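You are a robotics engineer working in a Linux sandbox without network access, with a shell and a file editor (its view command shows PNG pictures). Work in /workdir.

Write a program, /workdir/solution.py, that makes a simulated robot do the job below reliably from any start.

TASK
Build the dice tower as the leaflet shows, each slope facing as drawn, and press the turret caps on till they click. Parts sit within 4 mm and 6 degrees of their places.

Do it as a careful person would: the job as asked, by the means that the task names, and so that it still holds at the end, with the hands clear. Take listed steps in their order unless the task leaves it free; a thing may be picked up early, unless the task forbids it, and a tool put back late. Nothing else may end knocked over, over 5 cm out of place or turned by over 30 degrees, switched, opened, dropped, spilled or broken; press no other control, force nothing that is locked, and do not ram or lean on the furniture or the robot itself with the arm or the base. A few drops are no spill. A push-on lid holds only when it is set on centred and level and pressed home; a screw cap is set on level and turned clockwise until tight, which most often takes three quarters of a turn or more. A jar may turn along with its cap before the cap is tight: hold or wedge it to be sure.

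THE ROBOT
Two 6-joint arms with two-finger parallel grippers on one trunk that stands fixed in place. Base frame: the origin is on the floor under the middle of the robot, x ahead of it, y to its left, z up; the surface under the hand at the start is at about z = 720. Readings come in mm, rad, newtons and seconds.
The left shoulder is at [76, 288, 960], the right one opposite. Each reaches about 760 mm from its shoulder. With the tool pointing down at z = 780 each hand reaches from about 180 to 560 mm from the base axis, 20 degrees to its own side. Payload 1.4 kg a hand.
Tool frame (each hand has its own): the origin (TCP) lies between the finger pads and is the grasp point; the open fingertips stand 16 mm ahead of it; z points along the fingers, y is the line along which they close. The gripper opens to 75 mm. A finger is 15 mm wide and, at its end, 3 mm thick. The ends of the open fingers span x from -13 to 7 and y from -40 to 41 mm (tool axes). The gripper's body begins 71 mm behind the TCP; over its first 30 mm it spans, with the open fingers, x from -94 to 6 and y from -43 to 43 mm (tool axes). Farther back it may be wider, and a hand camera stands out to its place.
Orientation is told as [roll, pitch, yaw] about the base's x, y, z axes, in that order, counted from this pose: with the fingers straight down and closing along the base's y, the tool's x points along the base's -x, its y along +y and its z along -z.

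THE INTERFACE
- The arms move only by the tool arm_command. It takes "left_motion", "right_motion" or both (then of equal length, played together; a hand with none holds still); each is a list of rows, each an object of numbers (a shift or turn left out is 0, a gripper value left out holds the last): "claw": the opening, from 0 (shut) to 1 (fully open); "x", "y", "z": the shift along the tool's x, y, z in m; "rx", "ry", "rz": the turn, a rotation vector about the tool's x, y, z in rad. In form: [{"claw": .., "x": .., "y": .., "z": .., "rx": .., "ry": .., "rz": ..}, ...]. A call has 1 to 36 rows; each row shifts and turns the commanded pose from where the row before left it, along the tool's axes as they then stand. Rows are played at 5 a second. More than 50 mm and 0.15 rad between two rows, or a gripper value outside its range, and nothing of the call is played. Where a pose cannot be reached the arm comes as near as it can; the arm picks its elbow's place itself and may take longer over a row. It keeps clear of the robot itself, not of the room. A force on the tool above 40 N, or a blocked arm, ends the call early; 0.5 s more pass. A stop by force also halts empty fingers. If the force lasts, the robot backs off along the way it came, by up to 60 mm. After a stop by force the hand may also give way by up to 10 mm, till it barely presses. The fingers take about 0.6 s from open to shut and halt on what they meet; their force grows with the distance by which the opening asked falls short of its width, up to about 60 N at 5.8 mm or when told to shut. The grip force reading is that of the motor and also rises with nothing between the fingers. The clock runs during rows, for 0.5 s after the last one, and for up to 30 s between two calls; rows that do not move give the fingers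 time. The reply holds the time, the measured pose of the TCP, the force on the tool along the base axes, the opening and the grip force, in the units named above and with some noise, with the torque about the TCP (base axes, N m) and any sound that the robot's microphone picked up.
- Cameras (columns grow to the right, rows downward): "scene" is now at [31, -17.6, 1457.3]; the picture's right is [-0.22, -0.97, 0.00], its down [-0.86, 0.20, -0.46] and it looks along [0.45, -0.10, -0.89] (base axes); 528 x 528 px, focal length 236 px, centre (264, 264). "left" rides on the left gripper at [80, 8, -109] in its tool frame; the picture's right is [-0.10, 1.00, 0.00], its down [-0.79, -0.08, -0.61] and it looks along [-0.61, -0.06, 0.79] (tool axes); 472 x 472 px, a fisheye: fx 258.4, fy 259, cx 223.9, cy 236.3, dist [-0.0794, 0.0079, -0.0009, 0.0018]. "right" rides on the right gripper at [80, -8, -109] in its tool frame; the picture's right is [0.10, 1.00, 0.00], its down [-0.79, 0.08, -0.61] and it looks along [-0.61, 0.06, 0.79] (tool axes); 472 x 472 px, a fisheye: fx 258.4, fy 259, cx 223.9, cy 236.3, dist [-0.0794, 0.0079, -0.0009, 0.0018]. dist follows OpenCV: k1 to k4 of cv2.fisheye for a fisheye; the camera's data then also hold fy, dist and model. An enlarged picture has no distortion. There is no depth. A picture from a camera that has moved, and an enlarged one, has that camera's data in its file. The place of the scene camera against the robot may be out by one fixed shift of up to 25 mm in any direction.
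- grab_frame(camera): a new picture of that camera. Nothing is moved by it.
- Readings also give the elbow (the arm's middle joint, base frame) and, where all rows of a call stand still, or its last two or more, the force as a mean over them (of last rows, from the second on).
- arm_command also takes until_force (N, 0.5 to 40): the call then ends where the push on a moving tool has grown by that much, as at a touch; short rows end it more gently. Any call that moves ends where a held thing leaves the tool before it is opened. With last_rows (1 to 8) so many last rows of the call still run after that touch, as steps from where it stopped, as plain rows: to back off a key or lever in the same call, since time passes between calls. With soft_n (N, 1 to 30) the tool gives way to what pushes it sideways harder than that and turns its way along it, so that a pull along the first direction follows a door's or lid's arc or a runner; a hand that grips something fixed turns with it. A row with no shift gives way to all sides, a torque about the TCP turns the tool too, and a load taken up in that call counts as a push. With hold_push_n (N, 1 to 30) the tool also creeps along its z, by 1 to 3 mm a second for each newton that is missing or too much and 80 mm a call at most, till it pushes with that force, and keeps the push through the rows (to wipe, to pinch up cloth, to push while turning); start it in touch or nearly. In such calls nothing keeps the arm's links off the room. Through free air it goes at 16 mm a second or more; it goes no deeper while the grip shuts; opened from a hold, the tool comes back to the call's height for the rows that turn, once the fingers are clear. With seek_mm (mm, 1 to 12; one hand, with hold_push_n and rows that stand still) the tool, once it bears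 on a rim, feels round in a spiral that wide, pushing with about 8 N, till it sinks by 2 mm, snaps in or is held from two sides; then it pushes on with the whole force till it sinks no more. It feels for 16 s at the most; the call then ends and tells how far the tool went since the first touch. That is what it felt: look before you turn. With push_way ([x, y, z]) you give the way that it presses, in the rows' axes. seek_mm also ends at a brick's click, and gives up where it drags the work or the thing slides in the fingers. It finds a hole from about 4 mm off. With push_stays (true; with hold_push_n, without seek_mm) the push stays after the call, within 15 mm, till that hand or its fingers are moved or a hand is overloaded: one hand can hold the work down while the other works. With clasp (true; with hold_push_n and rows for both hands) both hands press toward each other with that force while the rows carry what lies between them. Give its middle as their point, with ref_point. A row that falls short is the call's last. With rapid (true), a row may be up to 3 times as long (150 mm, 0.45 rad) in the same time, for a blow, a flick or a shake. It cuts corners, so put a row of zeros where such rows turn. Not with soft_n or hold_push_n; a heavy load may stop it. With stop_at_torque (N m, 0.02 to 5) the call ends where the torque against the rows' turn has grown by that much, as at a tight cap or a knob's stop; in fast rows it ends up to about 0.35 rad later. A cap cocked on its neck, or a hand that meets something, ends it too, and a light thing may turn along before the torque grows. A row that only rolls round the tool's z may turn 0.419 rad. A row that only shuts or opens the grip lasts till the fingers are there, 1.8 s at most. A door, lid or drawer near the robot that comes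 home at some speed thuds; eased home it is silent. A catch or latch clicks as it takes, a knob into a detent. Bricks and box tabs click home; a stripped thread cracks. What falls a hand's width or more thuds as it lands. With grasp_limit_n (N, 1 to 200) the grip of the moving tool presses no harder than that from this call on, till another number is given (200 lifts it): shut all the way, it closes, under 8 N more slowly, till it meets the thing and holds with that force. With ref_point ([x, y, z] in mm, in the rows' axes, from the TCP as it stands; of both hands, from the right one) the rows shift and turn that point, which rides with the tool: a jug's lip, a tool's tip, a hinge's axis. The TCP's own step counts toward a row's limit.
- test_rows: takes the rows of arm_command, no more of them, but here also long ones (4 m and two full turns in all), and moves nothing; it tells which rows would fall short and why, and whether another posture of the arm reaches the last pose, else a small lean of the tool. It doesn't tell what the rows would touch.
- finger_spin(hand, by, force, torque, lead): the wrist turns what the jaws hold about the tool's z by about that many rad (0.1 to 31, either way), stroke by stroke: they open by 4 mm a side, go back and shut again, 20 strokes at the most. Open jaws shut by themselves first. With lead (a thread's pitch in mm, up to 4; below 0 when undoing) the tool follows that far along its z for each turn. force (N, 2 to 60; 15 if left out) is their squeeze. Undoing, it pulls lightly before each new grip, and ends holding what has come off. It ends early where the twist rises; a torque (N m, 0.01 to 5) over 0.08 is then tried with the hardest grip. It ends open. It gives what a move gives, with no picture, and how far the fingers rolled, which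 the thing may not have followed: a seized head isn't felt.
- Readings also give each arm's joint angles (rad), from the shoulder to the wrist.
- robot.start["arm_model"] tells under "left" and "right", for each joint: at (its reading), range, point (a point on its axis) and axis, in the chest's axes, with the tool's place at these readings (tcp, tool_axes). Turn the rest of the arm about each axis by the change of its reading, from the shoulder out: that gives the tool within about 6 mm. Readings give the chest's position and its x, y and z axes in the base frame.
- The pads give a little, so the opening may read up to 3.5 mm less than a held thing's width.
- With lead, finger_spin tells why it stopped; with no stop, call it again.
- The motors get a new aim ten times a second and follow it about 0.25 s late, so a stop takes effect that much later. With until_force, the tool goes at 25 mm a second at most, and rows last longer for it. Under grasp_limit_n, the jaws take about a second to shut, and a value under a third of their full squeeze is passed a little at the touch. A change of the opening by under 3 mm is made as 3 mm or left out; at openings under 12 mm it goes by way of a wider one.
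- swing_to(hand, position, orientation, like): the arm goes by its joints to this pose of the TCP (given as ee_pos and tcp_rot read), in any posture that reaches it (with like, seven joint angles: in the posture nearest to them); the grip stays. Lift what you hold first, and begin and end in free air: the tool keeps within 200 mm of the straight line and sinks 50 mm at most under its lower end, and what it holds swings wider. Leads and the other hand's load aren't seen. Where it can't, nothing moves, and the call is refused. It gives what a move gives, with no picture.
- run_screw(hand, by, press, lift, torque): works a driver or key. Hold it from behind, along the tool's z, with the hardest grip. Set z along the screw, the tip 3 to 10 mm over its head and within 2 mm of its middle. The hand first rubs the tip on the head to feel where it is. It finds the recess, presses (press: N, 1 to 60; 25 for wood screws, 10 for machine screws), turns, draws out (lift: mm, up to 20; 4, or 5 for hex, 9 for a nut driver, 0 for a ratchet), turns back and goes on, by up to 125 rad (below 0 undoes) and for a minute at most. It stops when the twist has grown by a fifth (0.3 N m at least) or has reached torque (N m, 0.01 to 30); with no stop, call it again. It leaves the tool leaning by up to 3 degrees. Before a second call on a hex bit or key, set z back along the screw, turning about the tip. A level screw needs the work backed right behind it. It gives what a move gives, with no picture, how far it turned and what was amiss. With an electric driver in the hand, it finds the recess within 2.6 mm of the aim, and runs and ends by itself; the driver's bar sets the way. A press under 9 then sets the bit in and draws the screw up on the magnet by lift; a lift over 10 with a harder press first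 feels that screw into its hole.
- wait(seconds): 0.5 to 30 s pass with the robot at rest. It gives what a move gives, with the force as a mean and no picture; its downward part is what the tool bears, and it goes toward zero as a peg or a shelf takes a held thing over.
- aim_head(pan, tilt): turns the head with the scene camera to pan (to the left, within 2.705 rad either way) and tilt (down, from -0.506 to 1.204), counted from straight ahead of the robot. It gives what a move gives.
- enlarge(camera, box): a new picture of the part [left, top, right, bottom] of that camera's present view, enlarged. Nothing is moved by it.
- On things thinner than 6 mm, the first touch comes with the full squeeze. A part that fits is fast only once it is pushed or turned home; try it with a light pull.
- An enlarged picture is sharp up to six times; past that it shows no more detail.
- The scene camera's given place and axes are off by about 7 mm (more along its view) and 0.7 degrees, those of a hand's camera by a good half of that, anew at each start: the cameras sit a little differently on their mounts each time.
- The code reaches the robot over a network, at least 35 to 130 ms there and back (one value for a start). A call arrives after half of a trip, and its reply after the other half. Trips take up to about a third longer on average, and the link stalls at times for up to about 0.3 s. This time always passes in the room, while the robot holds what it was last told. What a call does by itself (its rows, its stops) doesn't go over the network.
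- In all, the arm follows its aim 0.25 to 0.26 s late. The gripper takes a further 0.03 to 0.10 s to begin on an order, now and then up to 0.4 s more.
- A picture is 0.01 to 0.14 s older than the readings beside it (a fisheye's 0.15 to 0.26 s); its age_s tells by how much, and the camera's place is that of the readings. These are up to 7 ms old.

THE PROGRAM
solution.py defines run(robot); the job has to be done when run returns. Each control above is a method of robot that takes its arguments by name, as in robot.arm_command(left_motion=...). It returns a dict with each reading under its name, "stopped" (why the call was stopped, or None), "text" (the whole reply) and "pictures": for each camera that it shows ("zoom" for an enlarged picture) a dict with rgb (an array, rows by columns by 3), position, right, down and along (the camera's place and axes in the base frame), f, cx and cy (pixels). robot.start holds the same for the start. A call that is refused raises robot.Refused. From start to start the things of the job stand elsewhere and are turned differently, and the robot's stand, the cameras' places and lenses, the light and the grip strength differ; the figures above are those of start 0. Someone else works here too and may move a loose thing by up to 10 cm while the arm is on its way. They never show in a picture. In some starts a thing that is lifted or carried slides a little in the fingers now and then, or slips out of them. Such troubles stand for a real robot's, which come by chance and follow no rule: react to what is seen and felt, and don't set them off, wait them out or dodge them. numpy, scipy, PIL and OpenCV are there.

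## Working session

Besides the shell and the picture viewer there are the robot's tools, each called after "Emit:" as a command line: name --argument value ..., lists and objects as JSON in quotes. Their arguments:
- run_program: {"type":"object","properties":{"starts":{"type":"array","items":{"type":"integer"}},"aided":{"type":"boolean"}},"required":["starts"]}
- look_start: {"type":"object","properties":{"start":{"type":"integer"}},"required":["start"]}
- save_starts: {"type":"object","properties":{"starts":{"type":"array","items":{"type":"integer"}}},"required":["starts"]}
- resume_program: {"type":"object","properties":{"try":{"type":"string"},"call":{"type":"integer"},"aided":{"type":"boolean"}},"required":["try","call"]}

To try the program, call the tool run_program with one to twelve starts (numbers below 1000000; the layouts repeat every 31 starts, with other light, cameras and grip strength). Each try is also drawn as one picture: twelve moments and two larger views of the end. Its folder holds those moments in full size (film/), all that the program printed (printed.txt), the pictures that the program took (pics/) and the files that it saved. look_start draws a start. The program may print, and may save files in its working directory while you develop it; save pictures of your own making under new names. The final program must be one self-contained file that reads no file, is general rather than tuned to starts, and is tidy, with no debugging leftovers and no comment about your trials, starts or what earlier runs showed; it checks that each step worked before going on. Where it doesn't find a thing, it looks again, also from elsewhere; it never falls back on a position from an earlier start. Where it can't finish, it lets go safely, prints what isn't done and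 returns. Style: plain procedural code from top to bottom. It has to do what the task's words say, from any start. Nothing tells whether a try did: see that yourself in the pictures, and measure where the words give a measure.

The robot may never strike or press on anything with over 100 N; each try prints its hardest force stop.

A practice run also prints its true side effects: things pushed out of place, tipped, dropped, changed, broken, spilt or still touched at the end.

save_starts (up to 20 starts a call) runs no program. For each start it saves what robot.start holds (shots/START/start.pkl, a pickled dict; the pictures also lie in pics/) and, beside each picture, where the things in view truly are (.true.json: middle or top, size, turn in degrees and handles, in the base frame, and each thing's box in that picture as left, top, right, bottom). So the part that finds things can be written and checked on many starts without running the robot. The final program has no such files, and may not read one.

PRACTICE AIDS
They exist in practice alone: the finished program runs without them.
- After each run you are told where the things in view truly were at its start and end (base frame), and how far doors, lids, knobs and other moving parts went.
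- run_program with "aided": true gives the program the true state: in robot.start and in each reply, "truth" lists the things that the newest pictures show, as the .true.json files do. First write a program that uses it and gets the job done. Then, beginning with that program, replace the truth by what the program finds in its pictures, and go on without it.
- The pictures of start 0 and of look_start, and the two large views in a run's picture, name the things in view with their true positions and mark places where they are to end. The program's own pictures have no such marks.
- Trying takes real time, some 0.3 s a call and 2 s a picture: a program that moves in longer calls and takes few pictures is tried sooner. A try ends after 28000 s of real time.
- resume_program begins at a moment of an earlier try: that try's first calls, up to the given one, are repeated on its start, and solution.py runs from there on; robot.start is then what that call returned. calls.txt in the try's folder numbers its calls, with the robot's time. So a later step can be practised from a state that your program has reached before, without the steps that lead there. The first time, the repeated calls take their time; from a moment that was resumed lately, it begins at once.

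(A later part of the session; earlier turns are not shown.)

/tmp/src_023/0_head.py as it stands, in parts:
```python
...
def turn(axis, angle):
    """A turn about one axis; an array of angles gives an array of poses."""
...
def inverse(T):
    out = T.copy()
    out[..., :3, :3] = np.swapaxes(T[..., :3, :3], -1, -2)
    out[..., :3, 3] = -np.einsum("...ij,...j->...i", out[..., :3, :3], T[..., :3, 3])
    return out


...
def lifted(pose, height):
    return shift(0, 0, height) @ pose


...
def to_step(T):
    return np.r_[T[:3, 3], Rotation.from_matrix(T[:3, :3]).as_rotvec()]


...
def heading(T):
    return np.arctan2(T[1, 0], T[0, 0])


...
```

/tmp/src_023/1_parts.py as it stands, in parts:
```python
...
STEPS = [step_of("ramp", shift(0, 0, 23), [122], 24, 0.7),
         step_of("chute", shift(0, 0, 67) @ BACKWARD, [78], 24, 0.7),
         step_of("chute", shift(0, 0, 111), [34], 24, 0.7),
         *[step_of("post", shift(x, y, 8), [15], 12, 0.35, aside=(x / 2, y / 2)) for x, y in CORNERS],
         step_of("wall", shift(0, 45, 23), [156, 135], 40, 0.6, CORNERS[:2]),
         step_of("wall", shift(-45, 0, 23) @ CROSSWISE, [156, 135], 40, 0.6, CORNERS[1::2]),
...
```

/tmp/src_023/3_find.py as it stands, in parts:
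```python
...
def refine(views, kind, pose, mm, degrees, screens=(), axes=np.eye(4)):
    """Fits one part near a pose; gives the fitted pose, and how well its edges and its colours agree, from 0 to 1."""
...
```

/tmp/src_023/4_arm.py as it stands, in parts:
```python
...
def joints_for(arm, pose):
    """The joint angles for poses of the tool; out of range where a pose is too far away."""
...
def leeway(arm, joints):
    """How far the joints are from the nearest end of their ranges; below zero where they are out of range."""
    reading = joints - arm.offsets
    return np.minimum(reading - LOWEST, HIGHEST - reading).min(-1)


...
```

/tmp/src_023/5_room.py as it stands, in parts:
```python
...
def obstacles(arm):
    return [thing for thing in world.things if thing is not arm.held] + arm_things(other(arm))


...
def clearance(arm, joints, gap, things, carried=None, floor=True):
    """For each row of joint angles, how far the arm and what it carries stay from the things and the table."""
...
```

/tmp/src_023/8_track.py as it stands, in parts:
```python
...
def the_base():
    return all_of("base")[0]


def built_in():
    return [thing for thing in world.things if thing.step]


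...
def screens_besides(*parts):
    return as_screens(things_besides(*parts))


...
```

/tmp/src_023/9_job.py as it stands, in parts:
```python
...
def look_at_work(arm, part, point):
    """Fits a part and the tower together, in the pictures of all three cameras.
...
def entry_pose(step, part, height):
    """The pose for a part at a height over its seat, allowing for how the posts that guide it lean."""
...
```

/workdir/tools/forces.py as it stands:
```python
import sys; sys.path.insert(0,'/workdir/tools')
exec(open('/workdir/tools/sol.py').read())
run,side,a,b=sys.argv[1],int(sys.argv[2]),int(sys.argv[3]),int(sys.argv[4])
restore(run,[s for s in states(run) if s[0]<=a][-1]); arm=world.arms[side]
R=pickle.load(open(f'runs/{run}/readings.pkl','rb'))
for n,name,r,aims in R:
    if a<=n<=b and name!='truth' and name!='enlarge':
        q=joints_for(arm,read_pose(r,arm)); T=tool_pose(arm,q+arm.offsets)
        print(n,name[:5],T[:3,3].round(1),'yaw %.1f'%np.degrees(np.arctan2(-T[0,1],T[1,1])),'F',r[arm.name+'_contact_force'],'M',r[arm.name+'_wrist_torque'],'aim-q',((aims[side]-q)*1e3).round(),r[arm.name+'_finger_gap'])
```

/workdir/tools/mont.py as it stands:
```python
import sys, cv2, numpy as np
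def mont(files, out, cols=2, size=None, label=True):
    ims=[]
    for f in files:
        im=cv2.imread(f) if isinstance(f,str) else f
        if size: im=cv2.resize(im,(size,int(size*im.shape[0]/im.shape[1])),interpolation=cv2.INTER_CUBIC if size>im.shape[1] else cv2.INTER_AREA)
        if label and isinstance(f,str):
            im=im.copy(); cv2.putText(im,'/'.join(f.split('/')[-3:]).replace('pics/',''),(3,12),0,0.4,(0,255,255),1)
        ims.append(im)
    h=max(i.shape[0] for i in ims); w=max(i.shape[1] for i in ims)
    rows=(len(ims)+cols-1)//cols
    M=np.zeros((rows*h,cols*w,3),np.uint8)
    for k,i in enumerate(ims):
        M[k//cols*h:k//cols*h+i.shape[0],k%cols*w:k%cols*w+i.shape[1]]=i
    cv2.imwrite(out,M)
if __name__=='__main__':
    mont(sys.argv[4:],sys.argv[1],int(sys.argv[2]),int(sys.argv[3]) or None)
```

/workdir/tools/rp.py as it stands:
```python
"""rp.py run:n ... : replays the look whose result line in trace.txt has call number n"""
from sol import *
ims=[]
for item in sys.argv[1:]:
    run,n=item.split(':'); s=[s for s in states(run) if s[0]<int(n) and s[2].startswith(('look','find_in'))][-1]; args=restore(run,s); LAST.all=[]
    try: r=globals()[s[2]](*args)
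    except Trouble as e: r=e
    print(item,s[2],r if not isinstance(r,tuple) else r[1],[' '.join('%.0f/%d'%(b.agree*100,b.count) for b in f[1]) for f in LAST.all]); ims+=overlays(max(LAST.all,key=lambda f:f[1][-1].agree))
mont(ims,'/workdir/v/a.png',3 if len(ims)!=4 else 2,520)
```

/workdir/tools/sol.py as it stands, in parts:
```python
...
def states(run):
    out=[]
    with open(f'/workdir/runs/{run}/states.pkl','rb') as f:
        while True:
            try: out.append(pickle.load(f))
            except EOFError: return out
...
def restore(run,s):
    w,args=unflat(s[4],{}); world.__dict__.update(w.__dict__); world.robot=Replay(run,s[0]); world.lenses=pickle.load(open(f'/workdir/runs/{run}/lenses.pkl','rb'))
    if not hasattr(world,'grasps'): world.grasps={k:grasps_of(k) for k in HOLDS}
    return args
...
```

```bash
cd /workdir; tools/s 023_start67 535 592 150 | grep -v line_up | head -40; echo; grep "RAISE\|do_step" runs/023_start73/trace.txt | sed -n 10,16p | cut -c1-140
```

```text
 535 944.9 = find_in_fingers True q 0.89 grip [64.6 -1.1 115.6 -0.5 -150.1 -0.3]
 535 944.9 post_watch right step8 
 536 951.1 hover_at right step8 156 1.30 
 539 951.1 = work 93/553 d [-0.0 0.1 -1.2][-0.4 0.1 0.1] in base [-45.2 -4.3 205.1 -0.4 0.3 90.1]
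 545 957.7 = work 96/589 d [-0.0 0.1 0.1][-0.1 -0.0 0.2] in base [-44.7 0.2 182.2 -0.0 -0.6 90.3]
 546 960.8 = enter True h 150.3
 546 960.8 lower_to right step8 143 
 547 962.5 = lower_to True h 145.0
 547 962.5 hover_at right step8 135 0.60 
 550 962.5 = work 95/566 d [-0.1 0.0 0.2][0.1 0.0 -0.0] in base [-43.8 1.5 168.2 0.0 -0.7 90.3]
 556 968.7 = work 93/571 d [0.0 -0.0 -0.0][-0.0 0.0 0.0] in base [-44.0 0.7 162.4 -0.3 0.3 90.6]
 557 971.7 = enter True h 128.8
 557 971.7 lower_to right step8 0 
 563 987.0 = jiggle 3 1.9 h 9.6 -> 9.2 top 9.6 off [3.6 0.1]
 565 992.6 = jiggle 5 2.4 h 8.9 -> 8.2 top 8.7 off [4.6 0.3]
 567 998.3 = jiggle 7 2.9 h 8.3 -> 7.3 top 7.6 off [4.6 0.1]
 569 1004.2 = jiggle 9 3.4 h 7.7 -> 5.9 top 6.2 off [4.0 -0.0]
 569 1004.2 = lower_to True h 5.9
 570 1005.8 = push_on [0.0 0.0 -6.0] z 881.8 F[-0.9 -0.5 5.2] h 6.2
 570 1005.8 let_go right 80 
 573 1011.4 check_seat right wall@[317 -54 749 78 1] step8 
 576 1011.4 = work 92/460 d [0.6 -4.2 1.5][-2.5 -0.1 -0.2] in base [-43.9 2.1 30.2 -1.8 1.2 90.4]
 576 1011.4 = note_if_seated False 54/357
 580 1019.1 = work 81/540 d [-2.2 -1.4 0.3][-0.1 0.5 0.1] in base [-44.6 2.6 31.3 -1.4 1.3 90.4]
 580 1019.1 = note_if_seated False 46/339
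 580 1019.1 RAISE check_seat Trouble('the wall does not sit right') 
 581 1022.0 survey 
 589 1032.9 = search_table window@[518 -298 728 -1 0] wall@[315 -59 750 78 2] gate@[515 -408 728 -1 0] fence@[403 -281 728 89 0] crown@[548 291 728 82
 589 1032.9 do_step 8
 589 1032.9 look_closely wall@[315 -59 750 78 2] 
 592 1044.1 RAISE do_step Replan() 
 592 1044.1 do_step 8
 592 1044.1 = note_if_seated True 75/289
 592 1044.1 do_step 9
 592 1044.1 = plan_hop right grasp[0 0 118 4] T[515 -298 854 20] place[351 -113 741 -13] T[348 -113 866 20] q[0.00 0.63 1.51 0.66 0.01 0.03][0.61 0.25
 592 1044.1 take right window@[518 -298 728 -1 0] grasp[0 0 118 4] T[515 -298 854 20] 

 353  620.6 do_step  6
 398  699.1 do_step  7
 443  773.1 do_step  8
 497  860.0 do_step  9
 509  886.9   RAISE take Replan() 
 509  886.9 do_step  9
 519  906.4  RAISE do_step Replan() 
```

```bash
cd /workdir; tools/s 023_start67 445 468 130 | grep -v "line_up\|hover_at" | tail -14; echo; tools/s 023_start73 497 519 150 | grep -v "line_up\|plan_hop"; ls runs/023_start67; cd tools; python3 rp.py 023_start67:576 023_start67:580
```

```text
 445 797.7 = work 86/1128 d [-0.0 0.4 -0.2][-0.1 -0.1 1.4] in base [-43.4 -42.6 26.1 1.8 -0.0 -178.9]
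 453 806.5 = work 88/1058 d [0.0 0.2 0.6][0.2 -0.0 0.1] in base [-41.8 -45.0 27.2 -0.5 -0.5 179.6]
 460 818.6 = enter True h 9.7
 460 818.6 lower_to right step6 0 
 461 820.3 = lower_to True h 1.4
 462 821.9 = push_on [0.0 0.0 -6.0] z 854.0 F[0.3 0.2 4.2] h 0.8
 462 821.9 let_go right 80 
 465 827.5 check_seat right post@[303 -103 728 167 1] step6 
 468 827.5 = work 86/1554 d [1.5 0.5 -0.6][-0.0 -0.5 -0.8] in base [-45.1 -44.9 8.6 0.0 -0.2 178.2]
 468 827.5 = note_if_seated True 86/1492
 468 827.5 do_step 7
 468 827.5 = plan_hop right grasp[0 0 118 4] T[515 -243 853 30] place[368 -24 742 -12] T[364 -24 867 30] q[0.14 0.51 1.74 0.37 0.0

 497 860.0 = work 86/294 d [0.8 0.4 1.6][0.1 -0.1 -0.2] in base [-45.8 0.8 23.6 0.0 0.1 90.1]
 497 860.0 = note_if_seated True 85/295
 497 860.0 do_step 9
 498 867.3 take right window@[517 -325 728 -12 0] grasp[0 0 118 4] T[514 -324 854 20] 
 501 875.0 = look_at_part True q 0.78 [-0.5 -4.5 -0.9][-0.6 0.3 -0.1] tilt 0.7
 504 879.3 = look_at_part True q 0.73 [0.4 -0.6 -1.9][-0.2 0.4 -0.1] tilt 1.0
 509 886.9 = find_in_fingers True q 0.73 grip [21.9 1.2 130.1 0.1 -168.8 0.7]
 509 886.9 RAISE take Replan() 
 509 886.9 do_step 9
 509 886.9 put_back right 
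 516 901.2 let_go right 55 
 519 906.4 RAISE do_step Replan() 
 519 906.4 do_step 9
 519 906.4 look_closely window@[517 -329 745 -12 1] 
calls.txt
film
film.png
lenses.pkl
pics
printed.txt
readings.pkl
solution.py
states.pkl
trace.txt
023_start67:576 look_at_work 0.9173913043478261 ['79/764 46/723 43/1336 90/703 39/1368 46/290 88/806 69/150 88/120 92/460']
023_start67:580 look_at_work 0.8092592592592592 ['78/743 45/830 39/1452 85/671 39/1216 44/336 90/960 93/135 86/21 81/540']
```

View /workdir/v/a.png

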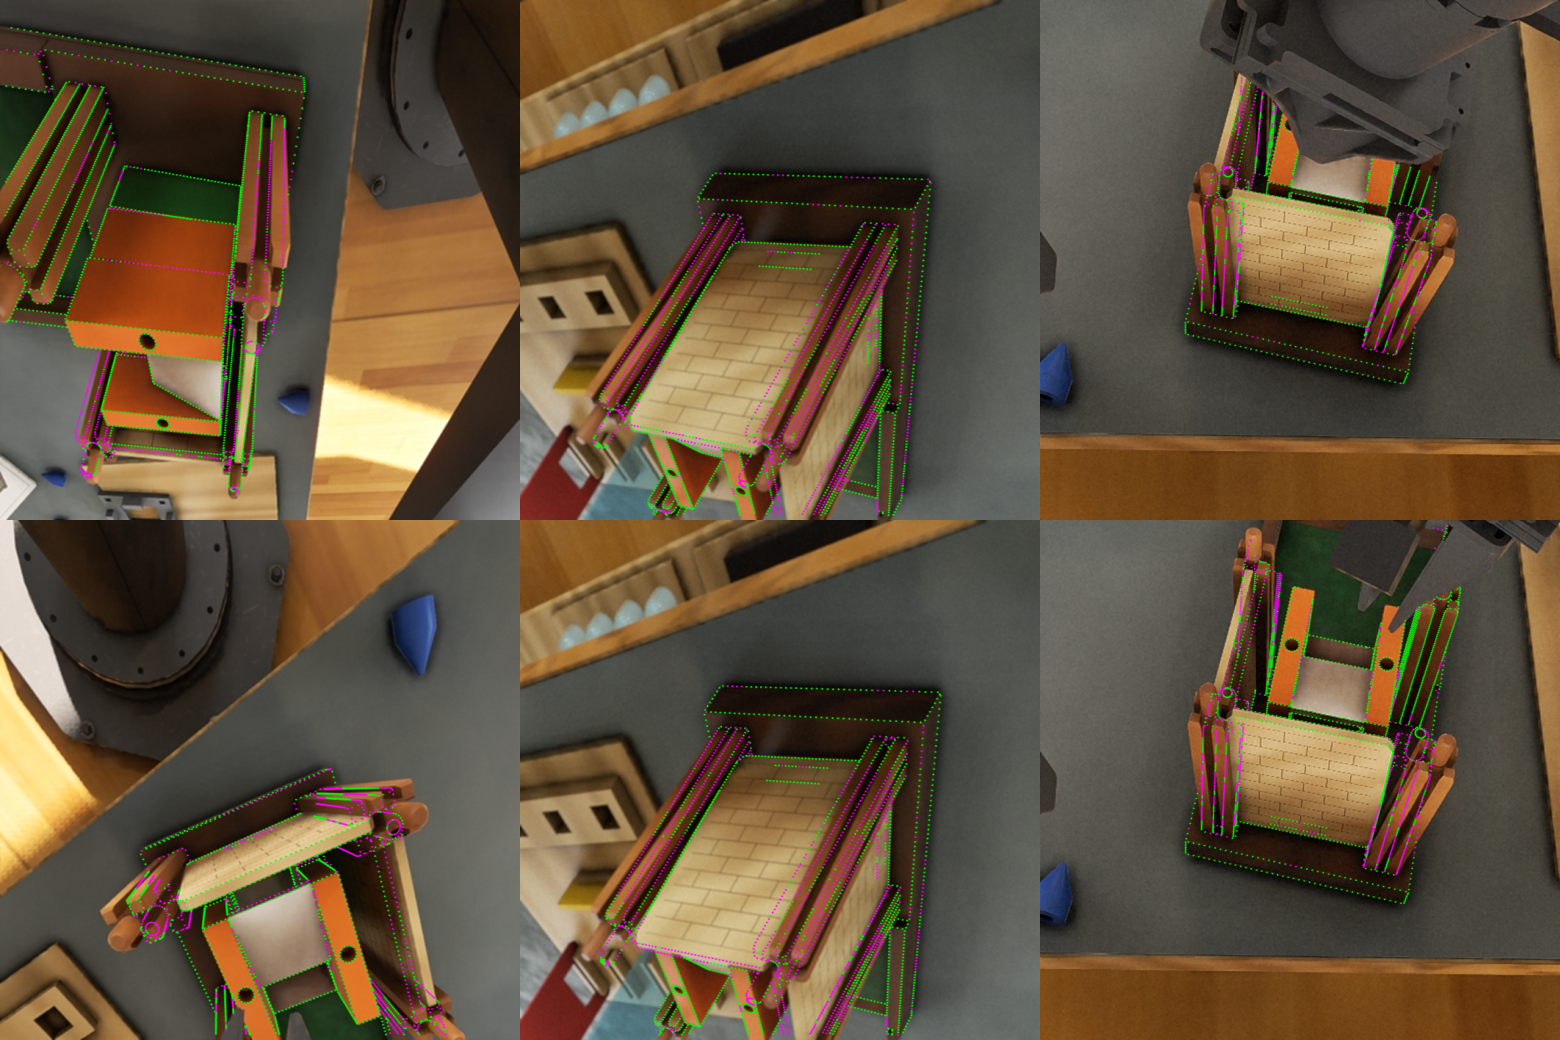

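```bash
cd /workdir; python3 tools/forces.py 023_start67 1 556 574; tools/s 023_start67 520 534 200 | grep "plan_hop\|find_in"; grep "look_at_work" runs/023_start67/trace.txt | awk '$1>=515 && $1<=560' | cut -c1-130;  cat > /tmp/a.py <<'EOF'
import sys; sys.path.insert(0,'/workdir/tools')
from sol import *
r='023_start67'; s=[s for s in states(r) if s[2]=='look_at_work' and s[0]<556][-1]; arm,part,_=restore(r,s); step=STEPS[8]
for h in (15,10,5,0):
    j=joints_for(arm,entry_pose(step,part,h)@inverse(arm.grip)); print(h,j,leeway(arm,j).round(2),[(t.kind,clearance(arm,j[None],arm.gap,[t],floor=False)[0].round(1)) for t in obstacles(arm) if clearance(arm,j[None],arm.gap,[t],floor=False)[0]<12])
EOF
python3 /tmp/a.py
```

```text
557 arm_c [ 317.6  -61.  1004.4] yaw 77.5 F [-1.2, 0.6, -1.0] M [-0.01, 0.01, -0.02] aim-q [  1.  -4.   2. -10.  -1.  -3.] 3.1
558 arm_c [314.9 -62.1 975.3] yaw 77.3 F [0.0, -0.6, -0.4] M [-0.01, -0.02, -0.02] aim-q [-1.  2. -0. -6.  1. -3.] 3.1
559 arm_c [315.3 -61.5 944.9] yaw 77.2 F [-0.1, -0.2, -0.4] M [0.02, 0.01, 0.03] aim-q [-3. -0. -2. -2. -3. -5.] 3.1
560 arm_c [315.4 -61.7 914.5] yaw 77.4 F [-0.2, -0.2, -0.2] M [-0.03, 0.04, -0.01] aim-q [ 0. -2.  0. -5.  1.  1.] 3.1
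561 arm_c [315.1 -62.1 888.7] yaw 77.0 F [-0.5, -0.6, 2.4] M [-0.11, 0.05, 0.02] aim-q [ -0.  10.   6. -18.  -3.  -6.] 3.1
562 arm_c [314.9 -59.9 885.1] yaw 77.3 F [-2.3, -1.2, 5.0] M [-0.2, 0.22, 0.05] aim-q [ -2.  28.  17. -36.   4.  -6.] 3.1
563 arm_c [315.1 -59.9 884.7] yaw 77.4 F [-1.7, -0.2, 4.1] M [0.02, 0.02, -0.02] aim-q [-2. 31.  5. 27. 13. -5.] 3.1
564 arm_c [316.  -58.8 884.4] yaw 77.3 F [-0.7, -1.7, 5.7] M [-0.18, 0.17, 0.03] aim-q [ -3.  22.  21. -33.   4.  -6.] 3.1
565 arm_c [315.5 -59.1 883.7] yaw 77.2 F [-1.1, -0.6, 5.5] M [0.0, 0.04, 0.0] aim-q [-2. 35. 16. 41. 20. -9.] 3.1
566 arm_c [317.  -59.4 883.8] yaw 77.1 F [-1.5, -0.9, 5.1] M [-0.15, 0.16, 0.06] aim-q [  2.  18.  23. -33.   8.  -7.] 3.1
567 arm_c [316.2 -58.6 882.9] yaw 77.3 F [-0.8, 1.5, 3.7] M [0.06, -0.02, 0.04] aim-q [-2. 36. 33. 45. 25. -7.] 3.1
568 arm_c [317.2 -58.6 883.2] yaw 77.4 F [0.2, 0.0, 5.5] M [-0.17, 0.14, 0.05] aim-q [  4.  10.  31. -39.  15.  -4.] 3.1
569 arm_c [316.4 -59.2 881.5] yaw 77.4 F [-1.2, 1.5, 7.8] M [0.01, 0.04, 0.0] aim-q [ 1. 42. 39. 59. 34. -4.] 3.1
570 arm_c [316.5 -58.8 881.8] yaw 77.4 F [-0.9, -0.5, 5.2] M [0.0, 0.05, -0.02] aim-q [ 1. 22. 26. 29. 21. -3.] 3.1
571 arm_c [316.8 -58.1 882.9] yaw 77.3 F [-1.8, -0.5, 2.6] M [-0.08, 0.08, 0.0] aim-q [ 0.  1.  7. -8.  3. -6.] 3.1
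572 arm_c [316.6 -58.  883. ] yaw 77.4 F [-0.1, -0.5, -0.1] M [0.0, 0.0, 0.02] aim-q [ 1.  2.  6. -7.  6. -6.] 13.0
573 arm_c [316.4 -60.1 961. ] yaw 77.2 F [-0.5, 0.7, 0.3] M [0.0, -0.03, -0.02] aim-q [ 5.  4. -7. -0.  2. -2.] 13.0
 520 910.4 = plan_hop right grasp[0 0 127 4] T[512 -353 862 30] place[315 -61 743 77] T[315 -65 877 30] q[-0.13 0.48 1.74 0.40 -0.05 -0.09][0.66 0.13 2.13 0.46 -0.33 -0.62]
 533 937.7 = find_in_fingers True q 0.89 grip [62.4 -0.8 119.4 -0.3 -150.2 -0.2]
 520  910.4    = look_at_work 80/864 80/1037 90/1147 87/714 90/1694 89/1140 88/553 84/491 98/264 d [0.4 0.6 0.7][-0.0 0.0 0.1] in 
 539  951.1     = look_at_work 84/738 87/807 89/1384 88/662 90/1594 96/258 89/967 80/481 79/408 93/553 d [-0.0 0.1 -1.2][-0.4 0.1 
 545  957.7     = look_at_work 86/775 87/820 82/1431 87/668 88/1592 95/252 87/814 84/464 80/410 96/589 d [-0.0 0.1 0.1][-0.1 -0.0 
 550  962.5     = look_at_work 86/905 85/869 88/1432 88/650 89/1582 90/242 88/701 80/462 81/416 95/566 d [-0.1 0.0 0.2][0.1 0.0 -0
 556  968.7     = look_at_work 83/902 88/885 81/1430 90/648 89/1572 86/242 90/620 80/436 86/411 93/571 d [0.0 -0.0 -0.0][-0.0 0.0 
15 [ 0.66  0.11  2.1   0.5  -0.33 -0.61] 0.61 [('chute', np.float64(7.8))]
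10 [ 0.66  0.12  2.11  0.48 -0.33 -0.61] 0.59 [('chute', np.float64(6.7))]
5 [ 0.66  0.13  2.13  0.46 -0.33 -0.61] 0.58 [('chute', np.float64(5.8))]
0 [ 0.66  0.14  2.14  0.44 -0.33 -0.61] 0.57 [('chute', np.float64(4.9))]
```

```bash
cd /workdir; cat > /tmp/a.py <<'EOF'
import sys; sys.path.insert(0,'/workdir/tools')
from sol import *
r='023_start67'
for n in (556,576,580):
  s=[s for s in states(r) if s[2]=='look_at_work' and s[0]<n][-1]; args=restore(r,s); views,q=look_at_work(*args); ims=[]
  for p in built_in()+[args[1]]:
    if p.kind in('post','wall'):
        fits=[refine(views,p.kind,lifted(p.pose,h),2.5,2,screens_besides(p)) for h in (0,5,10)]
        pose,e,c=max(fits,key=lambda f:f[1]); p.pose=pose; print(n,p.kind,to_step(inverse(the_base().pose)@pose@turn(Z,-np.round(heading(inverse(the_base().pose)@pose)/np.pi*2)*np.pi/2))*(1,1,1,57,57,57),round(e,2))
mont([views[0].rgb[200:480,30:480,::-1],views[1].rgb[150:500,50:450,::-1]],'/workdir/v/a.png',2,700)
EOF
python3 /tmp/a.py
```

```text
556 post [45.38 45.41  8.16  0.02  0.15  0.64] 0.89
556 post [-45.49  44.91   8.44  -0.22   0.22   0.21] 0.81
556 post [ 45.   -45.19   8.85   0.07   0.11   0.91] 0.88
556 post [-44.95 -45.05   8.6    0.03   0.11  -0.84] 0.88
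556 wall [-0.71 45.28 23.31 -0.01  0.28  0.34] 0.87
556 wall [-43.97   0.65 162.4   -0.33  -0.     0.54] 0.92
576 post [45.54 44.64  8.63 -2.74 -0.13  0.41] 0.85
576 post [-45.05  44.36   8.85  -3.74   0.21  -0.01] 0.92
576 post [ 44.98 -45.27   8.44  -0.18   0.01   1.13] 0.9
576 post [-45.11 -44.44   9.09   3.81   0.16   0.23] 0.92
576 wall [-3.09 45.26 23.31 -3.29 -0.07 -1.11] 0.8
576 wall [-43.88   2.2   30.2   -1.86  -0.43   0.41] 0.9
580 post [45.32 44.79  9.12 -2.68 -0.06 -0.08] 0.85
580 post [-45.66  44.67   9.01  -3.67   0.5    0.45] 0.9
580 post [ 44.39 -44.79   8.18   0.     0.38   1.94] 0.84
580 post [-46.09 -43.95   9.55   3.94   0.58  -0.06] 0.9
580 wall [-0.74 45.29 23.33 -3.3   0.52 -0.9 ] 0.79
580 wall [-44.51   2.57  31.09  -1.71  -0.06   0.53] 0.79
```

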